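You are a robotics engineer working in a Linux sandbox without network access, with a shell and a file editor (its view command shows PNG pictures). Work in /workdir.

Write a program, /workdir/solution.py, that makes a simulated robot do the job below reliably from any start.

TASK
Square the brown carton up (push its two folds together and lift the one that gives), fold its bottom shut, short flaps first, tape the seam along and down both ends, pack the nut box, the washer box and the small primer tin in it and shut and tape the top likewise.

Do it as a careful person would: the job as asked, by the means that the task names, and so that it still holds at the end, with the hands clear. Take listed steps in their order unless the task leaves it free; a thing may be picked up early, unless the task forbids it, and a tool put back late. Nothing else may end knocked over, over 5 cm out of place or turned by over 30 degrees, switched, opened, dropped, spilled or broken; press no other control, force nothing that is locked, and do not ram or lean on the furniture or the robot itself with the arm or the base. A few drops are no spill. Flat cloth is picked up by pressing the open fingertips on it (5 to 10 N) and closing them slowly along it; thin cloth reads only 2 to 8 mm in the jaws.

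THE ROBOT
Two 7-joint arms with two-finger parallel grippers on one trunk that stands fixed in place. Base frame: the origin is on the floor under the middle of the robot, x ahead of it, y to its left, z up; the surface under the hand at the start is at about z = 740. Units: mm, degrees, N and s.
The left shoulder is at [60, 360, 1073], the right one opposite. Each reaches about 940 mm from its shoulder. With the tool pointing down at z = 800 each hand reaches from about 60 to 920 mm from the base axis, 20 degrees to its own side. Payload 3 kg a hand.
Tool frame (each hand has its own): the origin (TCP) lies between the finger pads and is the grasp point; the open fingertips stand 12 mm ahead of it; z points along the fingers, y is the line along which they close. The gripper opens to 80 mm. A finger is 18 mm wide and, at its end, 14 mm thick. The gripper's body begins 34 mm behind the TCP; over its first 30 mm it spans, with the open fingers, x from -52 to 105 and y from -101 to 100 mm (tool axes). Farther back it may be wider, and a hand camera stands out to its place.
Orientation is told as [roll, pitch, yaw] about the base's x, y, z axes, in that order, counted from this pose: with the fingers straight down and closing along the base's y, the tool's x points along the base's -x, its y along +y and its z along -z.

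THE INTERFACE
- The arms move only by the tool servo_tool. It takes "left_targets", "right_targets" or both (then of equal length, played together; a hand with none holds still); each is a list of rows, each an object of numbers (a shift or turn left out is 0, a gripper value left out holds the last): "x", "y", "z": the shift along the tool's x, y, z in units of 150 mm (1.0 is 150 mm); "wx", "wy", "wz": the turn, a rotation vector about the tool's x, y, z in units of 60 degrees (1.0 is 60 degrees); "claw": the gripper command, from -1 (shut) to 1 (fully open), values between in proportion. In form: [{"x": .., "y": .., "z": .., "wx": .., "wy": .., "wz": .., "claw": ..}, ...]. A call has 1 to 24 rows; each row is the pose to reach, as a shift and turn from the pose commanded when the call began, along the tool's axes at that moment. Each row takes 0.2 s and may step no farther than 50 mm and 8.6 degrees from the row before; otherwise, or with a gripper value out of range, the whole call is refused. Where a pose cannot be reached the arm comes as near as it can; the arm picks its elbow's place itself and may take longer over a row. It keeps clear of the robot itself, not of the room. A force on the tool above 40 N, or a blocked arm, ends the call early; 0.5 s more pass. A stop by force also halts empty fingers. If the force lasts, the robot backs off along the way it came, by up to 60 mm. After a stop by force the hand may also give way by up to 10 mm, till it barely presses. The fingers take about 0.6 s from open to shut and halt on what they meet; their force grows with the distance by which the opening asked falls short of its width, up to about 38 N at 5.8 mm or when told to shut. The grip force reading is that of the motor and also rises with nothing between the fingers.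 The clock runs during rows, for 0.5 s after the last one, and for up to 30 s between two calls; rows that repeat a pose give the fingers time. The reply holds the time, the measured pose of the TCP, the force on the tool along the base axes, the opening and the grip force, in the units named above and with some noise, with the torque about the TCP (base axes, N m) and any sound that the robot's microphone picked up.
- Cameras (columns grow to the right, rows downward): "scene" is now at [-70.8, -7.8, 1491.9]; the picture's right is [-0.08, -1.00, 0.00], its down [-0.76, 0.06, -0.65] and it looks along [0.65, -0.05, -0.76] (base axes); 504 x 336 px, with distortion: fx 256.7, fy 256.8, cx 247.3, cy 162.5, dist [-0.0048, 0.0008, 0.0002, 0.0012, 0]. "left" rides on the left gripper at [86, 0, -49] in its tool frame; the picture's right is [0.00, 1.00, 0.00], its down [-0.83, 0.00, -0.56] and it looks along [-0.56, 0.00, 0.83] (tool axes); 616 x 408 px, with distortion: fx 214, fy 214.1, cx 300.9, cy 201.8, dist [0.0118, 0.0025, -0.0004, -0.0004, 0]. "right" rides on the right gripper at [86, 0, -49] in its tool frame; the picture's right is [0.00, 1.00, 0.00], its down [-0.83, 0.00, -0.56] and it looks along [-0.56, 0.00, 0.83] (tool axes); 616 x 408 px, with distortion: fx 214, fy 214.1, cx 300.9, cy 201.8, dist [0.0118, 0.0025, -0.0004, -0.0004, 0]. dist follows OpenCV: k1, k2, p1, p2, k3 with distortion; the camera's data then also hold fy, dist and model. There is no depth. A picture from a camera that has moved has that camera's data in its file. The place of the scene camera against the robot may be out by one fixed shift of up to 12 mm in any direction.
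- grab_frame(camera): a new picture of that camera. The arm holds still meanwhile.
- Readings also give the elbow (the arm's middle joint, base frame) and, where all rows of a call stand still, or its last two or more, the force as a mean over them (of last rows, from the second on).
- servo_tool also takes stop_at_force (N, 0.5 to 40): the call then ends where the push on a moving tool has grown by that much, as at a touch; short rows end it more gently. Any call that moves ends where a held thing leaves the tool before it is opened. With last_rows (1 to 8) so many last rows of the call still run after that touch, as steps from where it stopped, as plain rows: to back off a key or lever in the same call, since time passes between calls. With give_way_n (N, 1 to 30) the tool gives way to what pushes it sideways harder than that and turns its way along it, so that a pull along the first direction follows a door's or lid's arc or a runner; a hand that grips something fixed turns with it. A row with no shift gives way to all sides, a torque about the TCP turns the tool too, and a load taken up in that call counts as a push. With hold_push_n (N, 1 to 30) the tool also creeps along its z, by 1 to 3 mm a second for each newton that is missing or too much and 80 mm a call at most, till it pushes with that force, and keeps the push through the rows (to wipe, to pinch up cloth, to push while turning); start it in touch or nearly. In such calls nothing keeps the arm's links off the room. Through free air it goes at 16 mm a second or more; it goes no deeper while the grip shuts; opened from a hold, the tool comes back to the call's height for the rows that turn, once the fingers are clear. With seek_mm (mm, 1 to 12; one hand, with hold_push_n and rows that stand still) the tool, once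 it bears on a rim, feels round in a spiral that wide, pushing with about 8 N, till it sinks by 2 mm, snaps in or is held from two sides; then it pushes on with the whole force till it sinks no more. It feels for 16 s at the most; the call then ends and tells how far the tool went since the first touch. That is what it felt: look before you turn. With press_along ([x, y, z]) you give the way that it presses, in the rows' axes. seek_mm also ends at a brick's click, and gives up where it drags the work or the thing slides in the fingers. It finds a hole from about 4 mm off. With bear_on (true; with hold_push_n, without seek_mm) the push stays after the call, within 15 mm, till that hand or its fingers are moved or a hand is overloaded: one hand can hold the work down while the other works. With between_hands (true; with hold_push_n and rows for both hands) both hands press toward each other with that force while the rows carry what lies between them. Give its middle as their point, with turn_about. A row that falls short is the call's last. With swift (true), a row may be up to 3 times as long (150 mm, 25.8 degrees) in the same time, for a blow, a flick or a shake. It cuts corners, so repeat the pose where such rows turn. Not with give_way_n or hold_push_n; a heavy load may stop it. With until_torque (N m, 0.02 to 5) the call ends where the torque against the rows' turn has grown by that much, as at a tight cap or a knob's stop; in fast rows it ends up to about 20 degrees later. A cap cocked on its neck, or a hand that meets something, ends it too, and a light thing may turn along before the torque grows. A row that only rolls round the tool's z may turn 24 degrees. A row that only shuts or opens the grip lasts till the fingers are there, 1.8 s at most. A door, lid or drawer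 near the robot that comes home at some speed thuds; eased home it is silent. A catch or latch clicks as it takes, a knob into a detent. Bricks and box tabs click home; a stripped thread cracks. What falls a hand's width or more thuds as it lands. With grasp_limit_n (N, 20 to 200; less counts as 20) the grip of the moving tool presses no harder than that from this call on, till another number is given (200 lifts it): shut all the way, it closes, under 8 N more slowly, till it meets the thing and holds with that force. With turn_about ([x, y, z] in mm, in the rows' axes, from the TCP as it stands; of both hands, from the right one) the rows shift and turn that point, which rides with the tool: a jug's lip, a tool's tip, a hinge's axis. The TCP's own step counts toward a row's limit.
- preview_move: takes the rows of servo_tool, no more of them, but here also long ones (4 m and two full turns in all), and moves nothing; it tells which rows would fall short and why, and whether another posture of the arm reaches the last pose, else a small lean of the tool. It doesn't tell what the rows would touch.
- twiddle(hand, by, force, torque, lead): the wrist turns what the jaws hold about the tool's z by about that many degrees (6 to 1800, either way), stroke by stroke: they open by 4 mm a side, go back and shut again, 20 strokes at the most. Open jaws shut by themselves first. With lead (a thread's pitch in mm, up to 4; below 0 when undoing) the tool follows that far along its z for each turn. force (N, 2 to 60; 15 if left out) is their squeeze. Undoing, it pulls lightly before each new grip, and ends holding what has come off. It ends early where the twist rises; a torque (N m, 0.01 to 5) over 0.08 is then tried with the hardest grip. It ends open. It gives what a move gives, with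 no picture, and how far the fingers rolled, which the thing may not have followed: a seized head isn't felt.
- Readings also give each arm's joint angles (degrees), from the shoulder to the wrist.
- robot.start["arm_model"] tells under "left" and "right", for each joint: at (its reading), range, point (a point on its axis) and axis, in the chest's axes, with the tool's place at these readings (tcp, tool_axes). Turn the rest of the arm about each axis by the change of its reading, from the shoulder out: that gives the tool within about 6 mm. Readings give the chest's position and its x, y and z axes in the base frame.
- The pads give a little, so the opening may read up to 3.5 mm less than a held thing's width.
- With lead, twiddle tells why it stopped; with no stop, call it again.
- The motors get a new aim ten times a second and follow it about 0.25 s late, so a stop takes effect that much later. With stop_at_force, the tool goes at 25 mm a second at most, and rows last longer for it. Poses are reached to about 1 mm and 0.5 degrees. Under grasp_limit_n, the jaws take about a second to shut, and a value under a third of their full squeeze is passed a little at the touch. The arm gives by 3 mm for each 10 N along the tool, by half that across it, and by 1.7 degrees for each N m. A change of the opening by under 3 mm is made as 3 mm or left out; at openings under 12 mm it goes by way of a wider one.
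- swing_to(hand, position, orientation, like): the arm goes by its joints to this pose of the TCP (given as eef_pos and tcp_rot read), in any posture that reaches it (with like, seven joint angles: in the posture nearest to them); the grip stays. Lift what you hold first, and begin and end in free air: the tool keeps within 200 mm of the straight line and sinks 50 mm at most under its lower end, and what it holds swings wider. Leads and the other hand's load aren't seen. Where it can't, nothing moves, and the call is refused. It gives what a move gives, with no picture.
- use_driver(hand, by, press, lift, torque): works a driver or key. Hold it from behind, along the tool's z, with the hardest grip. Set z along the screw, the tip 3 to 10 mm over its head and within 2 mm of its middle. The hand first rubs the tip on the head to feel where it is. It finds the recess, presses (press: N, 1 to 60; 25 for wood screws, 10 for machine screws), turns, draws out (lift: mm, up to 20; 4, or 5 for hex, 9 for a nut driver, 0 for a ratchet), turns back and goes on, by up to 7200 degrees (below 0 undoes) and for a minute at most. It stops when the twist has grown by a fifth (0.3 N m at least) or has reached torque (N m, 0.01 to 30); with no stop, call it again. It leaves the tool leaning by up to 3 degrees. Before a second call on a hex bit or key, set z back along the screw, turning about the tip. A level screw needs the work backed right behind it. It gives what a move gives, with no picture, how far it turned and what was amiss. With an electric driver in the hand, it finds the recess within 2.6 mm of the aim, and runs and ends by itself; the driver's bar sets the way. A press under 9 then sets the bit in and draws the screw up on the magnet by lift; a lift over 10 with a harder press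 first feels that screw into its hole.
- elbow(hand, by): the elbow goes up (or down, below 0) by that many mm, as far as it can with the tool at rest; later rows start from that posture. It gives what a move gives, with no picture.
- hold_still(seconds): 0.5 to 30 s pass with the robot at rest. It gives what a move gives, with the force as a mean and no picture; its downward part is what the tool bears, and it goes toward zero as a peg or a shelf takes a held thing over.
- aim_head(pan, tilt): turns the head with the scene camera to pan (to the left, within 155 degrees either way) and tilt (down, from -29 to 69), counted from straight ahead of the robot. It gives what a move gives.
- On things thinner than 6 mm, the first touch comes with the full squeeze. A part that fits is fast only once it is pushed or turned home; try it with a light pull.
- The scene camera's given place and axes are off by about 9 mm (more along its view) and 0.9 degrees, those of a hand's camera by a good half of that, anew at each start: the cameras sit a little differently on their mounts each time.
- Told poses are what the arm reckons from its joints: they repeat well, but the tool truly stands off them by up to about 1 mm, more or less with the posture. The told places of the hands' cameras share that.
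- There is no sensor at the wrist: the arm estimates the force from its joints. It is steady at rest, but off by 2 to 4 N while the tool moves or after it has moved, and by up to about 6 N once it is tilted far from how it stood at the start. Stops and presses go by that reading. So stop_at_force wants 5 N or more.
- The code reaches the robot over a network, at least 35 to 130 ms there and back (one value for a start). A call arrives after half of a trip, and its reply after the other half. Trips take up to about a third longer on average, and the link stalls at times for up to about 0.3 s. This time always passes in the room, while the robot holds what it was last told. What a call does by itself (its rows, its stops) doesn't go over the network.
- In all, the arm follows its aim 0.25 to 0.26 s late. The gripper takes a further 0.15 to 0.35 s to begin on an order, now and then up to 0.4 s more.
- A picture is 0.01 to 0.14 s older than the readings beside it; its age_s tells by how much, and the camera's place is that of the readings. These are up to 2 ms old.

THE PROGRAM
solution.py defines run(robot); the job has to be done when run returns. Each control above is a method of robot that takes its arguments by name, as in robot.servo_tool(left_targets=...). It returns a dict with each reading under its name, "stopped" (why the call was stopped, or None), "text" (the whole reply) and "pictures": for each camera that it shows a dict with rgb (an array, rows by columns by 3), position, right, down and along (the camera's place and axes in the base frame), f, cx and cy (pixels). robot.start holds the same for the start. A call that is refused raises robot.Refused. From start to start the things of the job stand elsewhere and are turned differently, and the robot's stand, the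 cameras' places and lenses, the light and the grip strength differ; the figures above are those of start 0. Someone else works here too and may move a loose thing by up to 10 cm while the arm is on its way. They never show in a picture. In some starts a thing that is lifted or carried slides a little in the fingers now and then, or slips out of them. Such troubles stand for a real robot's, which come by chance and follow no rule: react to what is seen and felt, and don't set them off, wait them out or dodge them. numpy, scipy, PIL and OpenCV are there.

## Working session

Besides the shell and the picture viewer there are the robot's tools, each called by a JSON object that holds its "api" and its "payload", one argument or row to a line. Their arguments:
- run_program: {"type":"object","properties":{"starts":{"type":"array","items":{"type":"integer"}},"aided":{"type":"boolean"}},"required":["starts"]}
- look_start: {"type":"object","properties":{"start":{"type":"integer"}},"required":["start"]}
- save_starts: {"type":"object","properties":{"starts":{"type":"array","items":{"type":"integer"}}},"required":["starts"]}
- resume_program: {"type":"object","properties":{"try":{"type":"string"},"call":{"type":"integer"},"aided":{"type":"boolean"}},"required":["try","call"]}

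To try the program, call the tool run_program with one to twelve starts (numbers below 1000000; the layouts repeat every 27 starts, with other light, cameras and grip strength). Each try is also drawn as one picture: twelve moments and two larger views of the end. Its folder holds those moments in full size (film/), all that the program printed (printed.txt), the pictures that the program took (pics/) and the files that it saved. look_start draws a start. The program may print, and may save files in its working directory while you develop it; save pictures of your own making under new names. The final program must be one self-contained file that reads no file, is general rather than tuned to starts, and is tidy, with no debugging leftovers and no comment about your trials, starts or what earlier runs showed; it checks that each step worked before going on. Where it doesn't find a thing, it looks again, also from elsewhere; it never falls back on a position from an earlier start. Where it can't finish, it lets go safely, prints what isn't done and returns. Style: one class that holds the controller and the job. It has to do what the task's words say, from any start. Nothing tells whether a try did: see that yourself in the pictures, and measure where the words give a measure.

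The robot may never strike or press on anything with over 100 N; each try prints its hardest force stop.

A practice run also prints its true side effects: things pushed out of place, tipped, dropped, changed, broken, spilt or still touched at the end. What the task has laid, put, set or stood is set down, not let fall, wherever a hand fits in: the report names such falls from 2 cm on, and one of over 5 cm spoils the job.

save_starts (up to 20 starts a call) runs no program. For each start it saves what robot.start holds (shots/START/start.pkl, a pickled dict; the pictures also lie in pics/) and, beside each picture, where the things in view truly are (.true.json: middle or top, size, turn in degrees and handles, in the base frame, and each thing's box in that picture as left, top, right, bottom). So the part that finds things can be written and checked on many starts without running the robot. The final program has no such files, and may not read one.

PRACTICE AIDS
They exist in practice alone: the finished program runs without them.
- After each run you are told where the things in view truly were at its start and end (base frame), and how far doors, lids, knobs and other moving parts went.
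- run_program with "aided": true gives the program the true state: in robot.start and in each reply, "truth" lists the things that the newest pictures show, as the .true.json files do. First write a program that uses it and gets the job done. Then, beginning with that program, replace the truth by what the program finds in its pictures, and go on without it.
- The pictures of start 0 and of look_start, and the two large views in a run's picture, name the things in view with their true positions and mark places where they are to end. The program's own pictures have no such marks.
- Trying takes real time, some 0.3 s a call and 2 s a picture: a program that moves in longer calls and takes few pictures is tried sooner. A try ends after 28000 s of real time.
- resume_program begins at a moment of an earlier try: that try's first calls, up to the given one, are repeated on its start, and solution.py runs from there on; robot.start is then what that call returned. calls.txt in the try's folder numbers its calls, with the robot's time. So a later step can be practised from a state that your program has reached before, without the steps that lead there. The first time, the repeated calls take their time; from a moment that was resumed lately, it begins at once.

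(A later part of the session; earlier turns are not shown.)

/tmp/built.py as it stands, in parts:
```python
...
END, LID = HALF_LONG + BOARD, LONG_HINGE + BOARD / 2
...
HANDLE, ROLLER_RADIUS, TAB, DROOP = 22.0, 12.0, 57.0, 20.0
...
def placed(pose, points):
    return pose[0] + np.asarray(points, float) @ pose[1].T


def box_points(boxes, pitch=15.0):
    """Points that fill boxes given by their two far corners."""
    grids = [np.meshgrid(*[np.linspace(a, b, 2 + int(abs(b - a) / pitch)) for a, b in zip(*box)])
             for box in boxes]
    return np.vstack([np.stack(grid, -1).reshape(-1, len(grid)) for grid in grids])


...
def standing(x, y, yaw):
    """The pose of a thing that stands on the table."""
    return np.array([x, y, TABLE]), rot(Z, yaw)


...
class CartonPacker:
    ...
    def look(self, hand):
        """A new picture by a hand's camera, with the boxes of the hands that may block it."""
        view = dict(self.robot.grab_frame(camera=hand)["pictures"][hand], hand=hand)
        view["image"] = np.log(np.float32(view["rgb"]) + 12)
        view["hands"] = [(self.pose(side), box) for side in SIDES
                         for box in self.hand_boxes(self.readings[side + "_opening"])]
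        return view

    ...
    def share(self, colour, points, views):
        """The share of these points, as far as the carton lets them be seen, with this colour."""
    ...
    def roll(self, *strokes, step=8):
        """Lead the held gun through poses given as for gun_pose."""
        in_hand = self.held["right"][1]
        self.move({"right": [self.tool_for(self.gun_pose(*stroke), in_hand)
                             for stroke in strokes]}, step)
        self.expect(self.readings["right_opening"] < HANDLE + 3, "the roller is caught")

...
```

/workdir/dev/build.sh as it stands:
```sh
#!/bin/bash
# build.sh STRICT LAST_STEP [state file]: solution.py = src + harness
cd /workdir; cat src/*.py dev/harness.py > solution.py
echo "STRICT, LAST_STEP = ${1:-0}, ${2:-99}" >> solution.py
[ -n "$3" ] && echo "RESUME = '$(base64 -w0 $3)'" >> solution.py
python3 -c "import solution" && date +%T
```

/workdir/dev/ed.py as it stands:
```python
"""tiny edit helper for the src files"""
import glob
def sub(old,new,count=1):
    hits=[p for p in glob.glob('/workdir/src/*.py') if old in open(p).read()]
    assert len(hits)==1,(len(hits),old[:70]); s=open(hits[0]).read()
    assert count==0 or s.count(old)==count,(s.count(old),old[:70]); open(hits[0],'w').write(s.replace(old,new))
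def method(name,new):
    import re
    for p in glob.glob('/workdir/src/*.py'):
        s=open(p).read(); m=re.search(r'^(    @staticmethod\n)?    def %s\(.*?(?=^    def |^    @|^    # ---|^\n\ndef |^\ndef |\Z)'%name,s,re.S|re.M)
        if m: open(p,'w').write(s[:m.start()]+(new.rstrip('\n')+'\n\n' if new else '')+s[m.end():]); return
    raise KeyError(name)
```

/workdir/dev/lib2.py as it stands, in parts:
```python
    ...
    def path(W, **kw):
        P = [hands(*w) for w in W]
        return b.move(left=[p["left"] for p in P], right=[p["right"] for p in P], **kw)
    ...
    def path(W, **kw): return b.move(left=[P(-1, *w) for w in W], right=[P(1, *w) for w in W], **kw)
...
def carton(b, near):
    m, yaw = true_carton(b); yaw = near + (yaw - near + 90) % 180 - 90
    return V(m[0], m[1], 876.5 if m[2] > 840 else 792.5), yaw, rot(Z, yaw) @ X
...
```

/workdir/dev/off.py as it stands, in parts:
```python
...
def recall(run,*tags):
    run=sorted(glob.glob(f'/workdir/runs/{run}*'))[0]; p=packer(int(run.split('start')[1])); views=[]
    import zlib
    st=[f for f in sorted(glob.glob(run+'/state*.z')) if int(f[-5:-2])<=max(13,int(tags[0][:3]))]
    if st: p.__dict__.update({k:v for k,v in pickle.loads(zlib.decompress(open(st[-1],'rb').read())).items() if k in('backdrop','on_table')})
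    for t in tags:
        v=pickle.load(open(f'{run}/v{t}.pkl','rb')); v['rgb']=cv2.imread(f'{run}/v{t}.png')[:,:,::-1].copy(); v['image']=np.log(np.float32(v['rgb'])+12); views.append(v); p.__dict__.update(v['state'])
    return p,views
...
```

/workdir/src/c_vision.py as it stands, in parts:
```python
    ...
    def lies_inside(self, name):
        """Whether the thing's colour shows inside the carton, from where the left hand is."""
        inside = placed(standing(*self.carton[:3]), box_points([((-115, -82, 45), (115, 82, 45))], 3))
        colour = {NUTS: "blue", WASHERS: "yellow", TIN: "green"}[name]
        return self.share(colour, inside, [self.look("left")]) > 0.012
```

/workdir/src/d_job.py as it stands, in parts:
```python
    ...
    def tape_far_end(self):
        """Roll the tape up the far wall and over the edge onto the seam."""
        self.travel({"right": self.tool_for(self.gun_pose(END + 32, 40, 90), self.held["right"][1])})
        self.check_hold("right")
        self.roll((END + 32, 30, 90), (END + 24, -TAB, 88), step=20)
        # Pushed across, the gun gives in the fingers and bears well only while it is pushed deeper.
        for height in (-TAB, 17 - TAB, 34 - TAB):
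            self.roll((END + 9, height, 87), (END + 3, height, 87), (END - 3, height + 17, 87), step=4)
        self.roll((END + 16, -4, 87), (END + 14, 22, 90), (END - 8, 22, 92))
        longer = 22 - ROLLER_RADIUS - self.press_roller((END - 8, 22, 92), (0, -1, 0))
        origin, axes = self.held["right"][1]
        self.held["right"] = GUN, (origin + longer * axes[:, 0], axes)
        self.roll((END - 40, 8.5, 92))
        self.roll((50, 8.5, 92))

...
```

View /tmp/a.png

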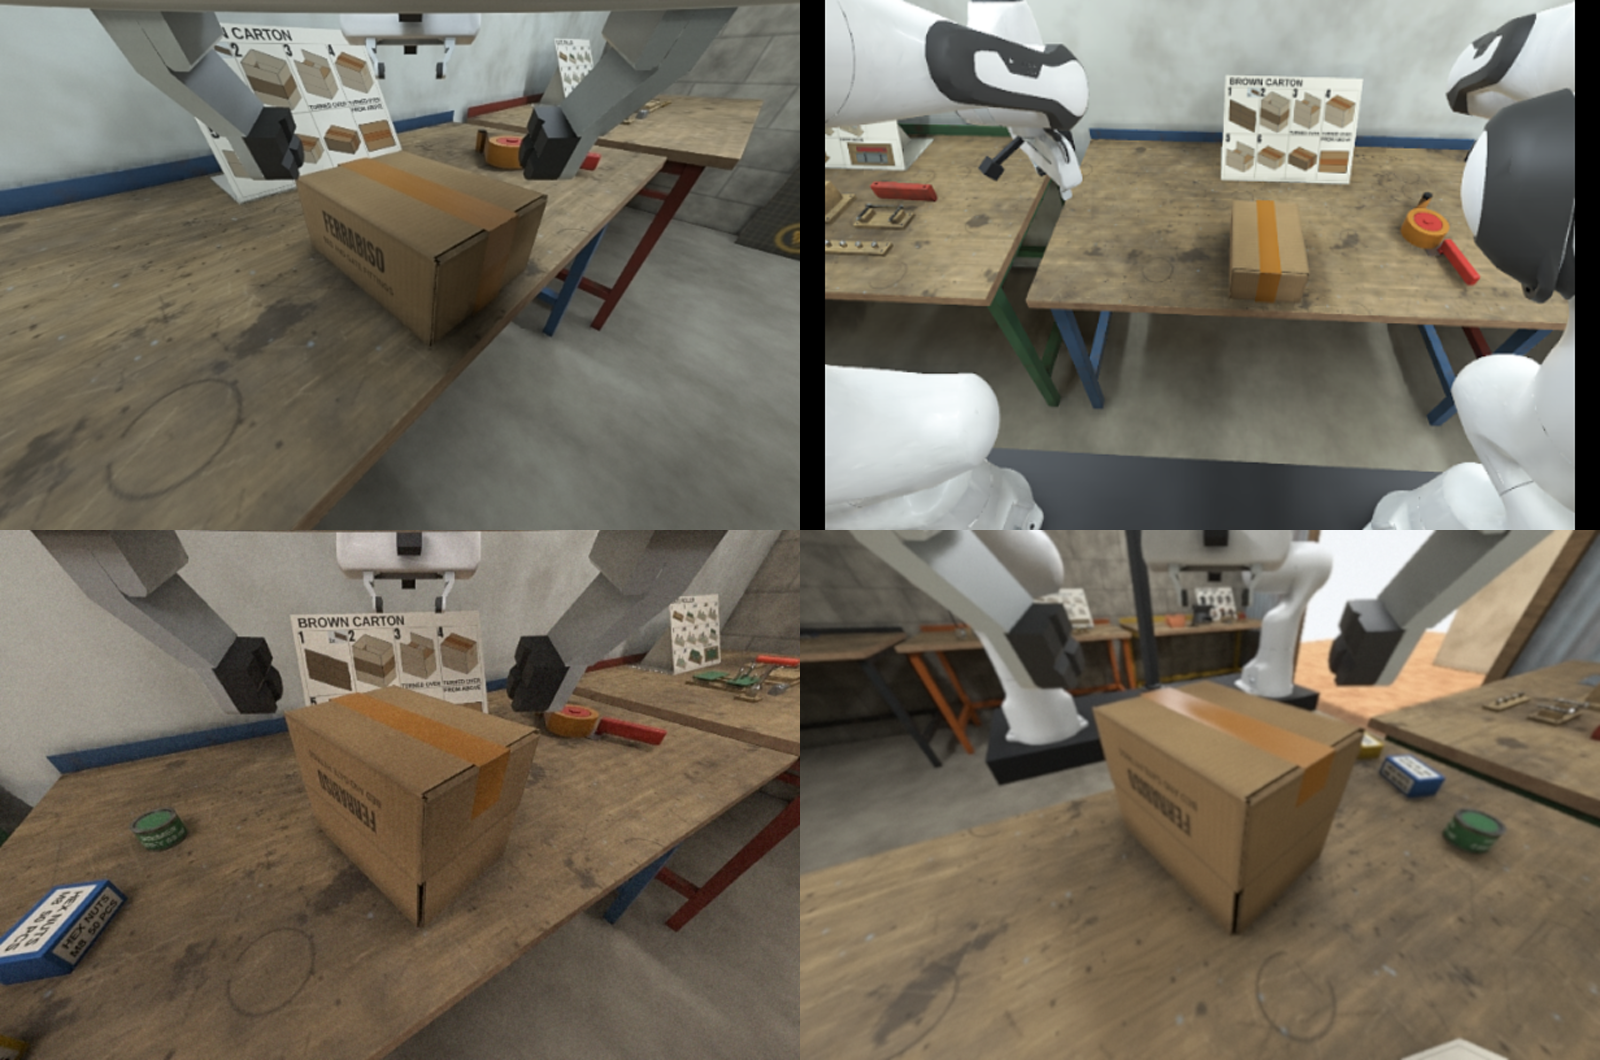

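```bash
cd /workdir && for s in 21 2 22 0; do echo "== $s"; grep -E "tape_far_end|hold tape" runs/078_start$s/log.txt | grep -v press_roller | sed 's/ q\[[^]]*\]//; s/  */ /g' | cut -c1-120 | head -9; done
```

```text
== 21
156 358s travel<tape_far_end R[ 700 -640 923] F[ 2.9 -0.9 -5.8] o22 g21 
157 362s travel<tape_far_end R[ 720 -506 1122] F[ 0.6 -1. -5. ] o22 g21 
158 367s travel<tape_far_end R[ 753 -292 1071] F[ 0.8 -0.5 -5.4] o22 g21 
159 371s travel<tape_far_end R[ 778 -133 1143] F[-1.5 -1.6 -3.2] o22 g21 
160 ## hold tape gun e0.39 n64 [ 0. 0. -0.1 -0.2]
161 374s tape_far_end<run_gun R[ 764 -135 1045] F[-0.5 -1.1 -4.3] o22 g21 
162 377s tape_far_end<run_gun R[ 736 -142 1062] F[ 3.3 1.3 -4.2] o23 g21 
163 379s tape_far_end<run_gun R[ 736 -142 1079] F[ 1.5 0.4 -4.6] o23 g21 
164 382s tape_far_end<run_gun R[ 736 -142 1096] F[ 1.3 1.1 -4.7] o23 g21 heard: rip
== 2
131 304s travel<tape_far_end R[ 736 -575 895] F[ 1.8 -3. -3.6] o22 g22 
132 308s travel<tape_far_end R[ 783 -356 1014] F[ 0.6 -2.2 -3.8] o22 g22 
133 313s travel<tape_far_end R[ 825 -160 1141] F[ 2.3 -2.1 -4.5] o22 g22 
134 314s travel<tape_far_end R[ 831 -128 1140] F[ 3. -2.5 -4.6] o22 g22 
135 ## hold tape gun e0.40 n69 [ 0. 0. -3.4 -0.1]
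136 317s tape_far_end<run_gun R[ 817 -125 1044] F[ 3.9 -2.8 -3.9] o22 g22 
137 320s tape_far_end<run_gun R[ 788 -125 1061] F[ 6.7 -2.1 -5.4] o23 g22 heard: rip
138 323s tape_far_end<run_gun R[ 789 -126 1078] F[ 7.2 -1.7 -5.1] o23 g22 heard: rip
139 325s tape_far_end<run_gun R[ 788 -126 1095] F[ 6.4 -2.9 -5.3] o23 g22 heard: rip
== 22
145 313s travel<tape_far_end R[ 769 -507 868] F[-0.1 0.5 -0.7] o0 g17 !! stopped in row 13 (right hand): the held thing 
163 358s travel<tape_far_end R[ 799 -306 961] F[-2. -2.8 -5.4] o22 g22 
164 362s travel<tape_far_end R[ 842 -171 1140] F[-3.2 -1.1 -6.3] o22 g21 
165 364s travel<tape_far_end R[ 848 -148 1142] F[-5. -1. -7.1] o22 g22 
166 ## hold tape gun e0.44 n68 [-0. 0. 0.9 0.1]
167 366s tape_far_end<run_gun R[ 834 -149 1045] F[-2.6 0.3 -5.1] o22 g22 
168 369s tape_far_end<run_gun R[ 806 -150 1062] F[ 1.4 0.1 -7.8] o23 g22 heard: rip
169 371s tape_far_end<run_gun R[ 806 -150 1080] F[ 0.9 -2.3 -10. ] o23 g22 heard: rip
170 374s tape_far_end<run_gun R[ 806 -150 1096] F[ 2.2 -3. -7.5] o23 g22 heard: rip
== 0
99 240s travel<tape_far_end R[ 750 -454 939] F[-1.1 2.1 -3.2] o22 g38 
100 244s travel<tape_far_end R[ 771 -289 1114] F[ 0.3 2.1 -3.7] o22 g38 
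101 247s travel<tape_far_end R[ 787 -164 1140] F[-0.1 1.7 -3.4] o22 g38 
102 ## hold tape gun e0.44 n64 [-0. -0. 0.6 0.6]
103 249s tape_far_end<run_gun R[ 773 -165 1045] F[ 0.1 1.8 -3.7] o22 g38 
104 252s tape_far_end<run_gun R[ 745 -169 1063] F[ 6.8 3.2 -5. ] o23 g38 heard: rip
105 255s tape_far_end<run_gun R[ 745 -169 1079] F[ 5.8 2.9 -4.1] o22 g38 heard: rip
106 258s tape_far_end<run_gun R[ 745 -169 1096] F[ 5.8 2.3 -4.1] o22 g38 heard: rip
107 260s tape_far_end<run_gun R[ 753 -168 1122] F[-0.4 1.9 -3.7] o22 g37 
```

```bash
cd /workdir && awk '$1>=124 && $1<=146' runs/078_start21/log.txt | sed 's/  */ /g' | cut -c1-200
```

```text
125 ## carton True e0.24 e0.24 n708 [ 590.8 -191.5 5.1 87.1 0.8 59.2 -0.3 59.8] drift [ 1.4 -1.5 0.1] err [-0.2 -1.5 0.1 -0.5 1. -0.5 -0.1 -0.6] 2s
125 ## STEP 9 fold the long bottom flaps 12:24:46
126 286s travel<fold_long_flaps L[ 418 -121 1038] F[ 0.9 -3.4 -1.6] o80 g0 q[ 26 12 44 125 -90 69 -51] 
127 288s fold_long_flaps L[ 478 -116 999] F[-0.7 -3.1 -0.2] o37 g0 q[ 23 20 41 121 -99 68 -49] 
128 289s grip<fold_long_flaps L[ 478 -115 998] F[-0.5 -2.7 -0.7] o3 g21 q[ 23 20 41 121 -99 68 -49] 
129 294s travel<fold_long_flaps R[ 591 -217 1088] F[ 1. -0.2 -1.3] o80 g0 q[ 11 -1 -3 119 28 63 49] 
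130 296s travel<fold_long_flaps R[ 591 -188 1071] F[ 1.7 -0.9 -1.8] o80 g0 q[ 12 1 -1 120 30 60 80] 
131 296s fold_long_flaps R[ 592 -188 997] F[ 1.9 -0.3 -1.4] o80 g0 q[ 12 6 0 124 34 52 75] 
132 299s fold_long_flaps R[ 591 -188 939] F[-0.5 0.8 0.6] o80 g0 q[ 17 12 -4 126 39 46 69] 
133 302s fold_long_flaps L[ 482 -166 978] F[0.4 0.9 1.2] o3 g20 q[ 39 38 35 100 -95 93 -94] 
134 305s fold_long_flaps R[ 616 -301 1008] F[ 0.8 -1.2 -2.1] o60 g0 q[ 4 13 -13 116 52 75 51] 
135 310s fold_long_flaps R[ 610 -221 944] F[ 1.6 -0.6 9.8] o60 g0 q[ 9 18 -8 120 59 64 49] 
136 311s fold_long_flaps L[ 484 -184 953] F[-1.2 -1.6 0.7] o4 g21 q[ 47 49 30 89 -98 104 -117] 
137 313s fold_long_flaps R[ 616 -302 1062] F[ 1.4 -1.3 -0.8] o60 g0 q[ 4 9 -12 114 50 79 56] 
138 315s fold_long_flaps L[ 481 -156 986] F[-0.5 -3.2 -1. ] o4 g21 q[ 35 35 37 104 -95 89 -85] 
139 317s grip<fold_long_flaps L[ 481 -157 986] F[ 0. -2.7 -1.1] o36 g0 q[ 35 35 38 104 -95 89 -85] 
140 318s fold_long_flaps L[ 420 -145 1074] F[-0.3 -4. -0.1] o36 g0 q[ 30 17 44 115 -85 82 -76] 
141 324s travel<inspect L[ 560 -51 1137] F[ 1.6 -0.8 1.1] o80 g0 q[ 1 19 45 90 -12 73 -59] R[ 596 -342 1134] F[ 0.6 0.3 -1.3] o80 g0 q[ 3 -2 -9 113 26 75 -74] 
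142 326s travel<inspect L[ 590 -32 1149] F[ 1.8 -3.9 -0.4] o80 g0 q[ -8 15 46 97 6 61 -57] R[ 591 -350 1150] F[ 0.2 0.1 -1.6] o80 g0 q[ 4 -5 -9 113 20 74 -101] 
144 ## carton True e0.22 e0.22 n615 [ 595.2 -175. 13. 89.5 45.3 86.7 35.9 85.5] drift [ 4.4 16.5 8. ] err [-0.3 -0.5 0. -0.5 -0.2 -0.2 -0.3 -1.5] 1s
144 ## STEP 10 tape the bottom 12:25:30
145 331s travel<tape_seam L[ 506 -191 1037] F[-0.3 -1.5 1.5] o80 g0 q[ 35 30 22 84 -21 66 76] R[ 638 -766 958] F[ 0.7 0.3 -1.8] o80 g0 q[-14 38 -28 86 19 62 -46] 
146 ## measure tape gun True m1.00 e0.31 [ 698.9 -765.4 17.3] err [-0.1 0.6 0.3] tilt 0
```

```bash
cd /workdir && for c in blue yellow green; do echo $c $(cat runs/07*/log.txt runs/06*/log.txt | grep "## share $c" | awk '{print $NF}' | sort -n | tr '\n' ' '); done; grep -n "share" runs/078_start17/log.txt; python3 - <<'E'
import cv2,numpy as np,re
log=open('/workdir/runs/078_start17/log.txt').read()
ns=re.findall(r'^(\d+) ## share',log,re.M)
ims=[cv2.imread(f'/workdir/runs/078_start17/v{n}l.png')[::-1,::-1] for n in ns]
log=open('/workdir/runs/078_start3/log.txt').read()
ns=re.findall(r'^(\d+) ## share',log,re.M)
im2=[cv2.imread(f'/workdir/runs/078_start3/v{n}l.png')[::-1,::-1] for n in ns]
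cv2.imwrite('/tmp/a.png',np.vstack([np.hstack(ims),np.hstack(im2)]))
E
```

```text
blue 0.047 0.049 0.049 0.05 0.051 0.052 0.052 0.053 0.053 0.053 0.053 0.053 0.054 0.054 0.055 0.055 0.058
yellow 0.016 0.027 0.027 0.027 0.027 0.027 0.029 0.029 0.03 0.03 0.031 0.031 0.033 0.033 0.034 0.034 0.037
green 0.0 0.0 0.0 0.046 0.046 0.046 0.047 0.047 0.048 0.049 0.049 0.049 0.049 0.05 0.05 0.05 0.051 0.051 0.051 0.052
239:236 ## share blue 0.055
257:253 ## share yellow 0.016
275:270 ## share green 0.052
```

View /tmp/a.png

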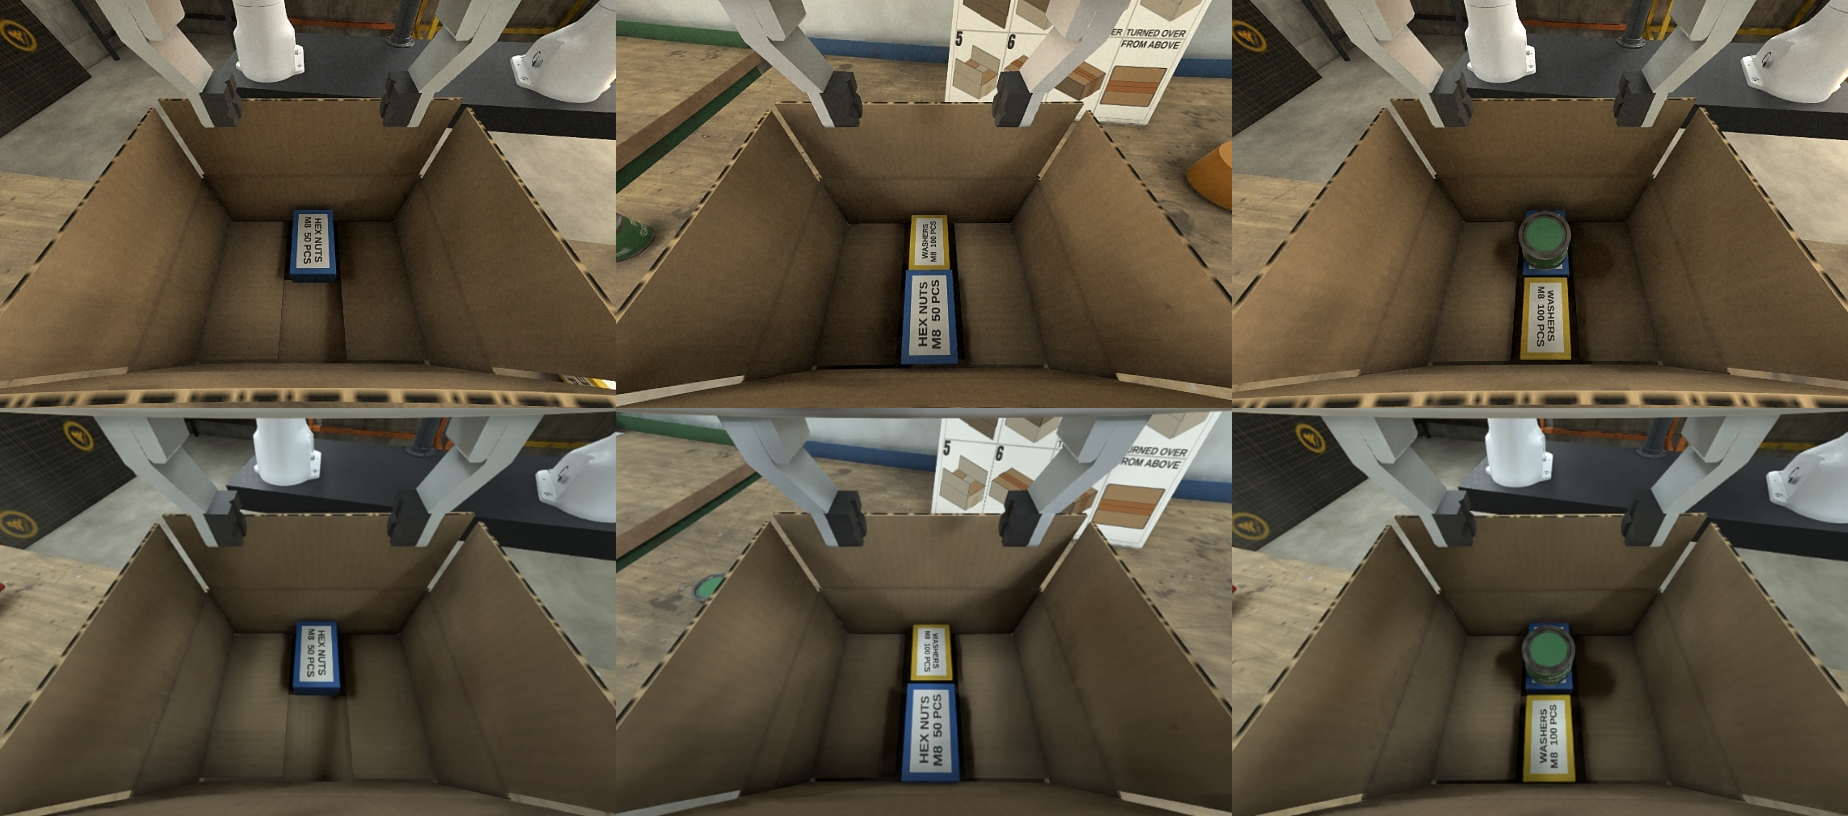

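```bash
cd /workdir && cat > /tmp/t.py <<'E'
import sys,re; sys.path.insert(0,'/workdir/dev')
from off import *
import off
for R in sorted(glob.glob('/workdir/runs/07[238]*')):
    log=open(R+'/log.txt').read(); out=[]
    for n,c in re.findall(r'^(\d+) ## share (\w+) 0.0\d',log,re.M):
        G=glob.glob; off.glob.glob=lambda x,R=R,G=G:[R] if x==R+'*' else G(x)
        p,views=recall(R.split('/')[-1],f'{int(n):03d}l'); off.glob.glob=G
        inside = placed(standing(*p.carton[:3]), box_points([((-115, -82, 45), (115, 82, 45))], 3))
        out.append(c[0]+':'+' '.join('%2d'%(1000*p.share(k,inside,views)) for k in('blue','yellow','orange','green')))
    if out: print(R[14:].ljust(12),*out,sep='  | ')
E
python3 /tmp/t.py
```

```text
072_start14   | b:53  0  6  0  | y:50 27 17  0  | g:20 24 19 48
072_start19   | b:55  0  2  0  | y:43 34 12  0  | g:19 30 23 51
072_start26   | b:53  0  0  0  | y:45 28 12  0  | g:19 29 20 48
072_start6    | b:53  0  4  0  | y:45 31 14  0  | g:23 28 22 51
073_start17   | b:57  0 13  0  | y:49 26 26  0  | g:16 20 44 51
073_start18   | b:50  0  3  0  | y:46 34  8  0  | g:23 27 23 46
073_start22   | b:52  0  9  0  | y:45 27 25  0  | g:19 30 47 45
073_start4    | b:52  0 13  0  | y:45 31 24  0  | g:22 34 42 50
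078_start0    | b:54  0 13  0  | y:50 26 20  0  | g:24 26 36 48
078_start1    | b:52  0  0  0  | y:45 28 15  0  | g:18 26 16 48
078_start17   | b:55  0  9  0  | y:48 16 24  0  | g:18 21 47 51
078_start2    | b:47  0  2  0  | y:42 29 16  0  | g:15 29 28 46
078_start21   | b:48  0 14  0  | y:44 29 22  0  | g:23 27 34 49
078_start22   | b:48  0 12  0  | y:46 32 24  0  | g:21 30 32 46
078_start25   | b:50  0  3  0  | y:49 36  9  0  | g:19 34 38 49
078_start3    | b:52  0  5  0  | y:48 32 12  0  | g:24 33 38 50
```

```bash
cd /workdir && python3 - <<'E'
import sys; sys.path.insert(0,'dev')
from ed import *
sub('''[self.look("left")]) > 0.012''','''[self.look("left")]) > 0.005''')
sub('''        for height in (-TAB, 17 - TAB, 34 - TAB):
            self.roll((END + 9, height, 87), (END + 3, height, 87), (END - 3, height + 17, 87), step=4)
''','''        height, along = -TAB, END + 3
        while height < -10:
            self.roll((END + 9, height, 87), (along, height, 87), (along - 6, height + 17, 87),
                      step=4)
            if "rip" in self.heard or along < END - 1:
                height += 17
            else:
                along -= 3
''')
E
dev/build.sh 0 99
```

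```text
12:58:47
```

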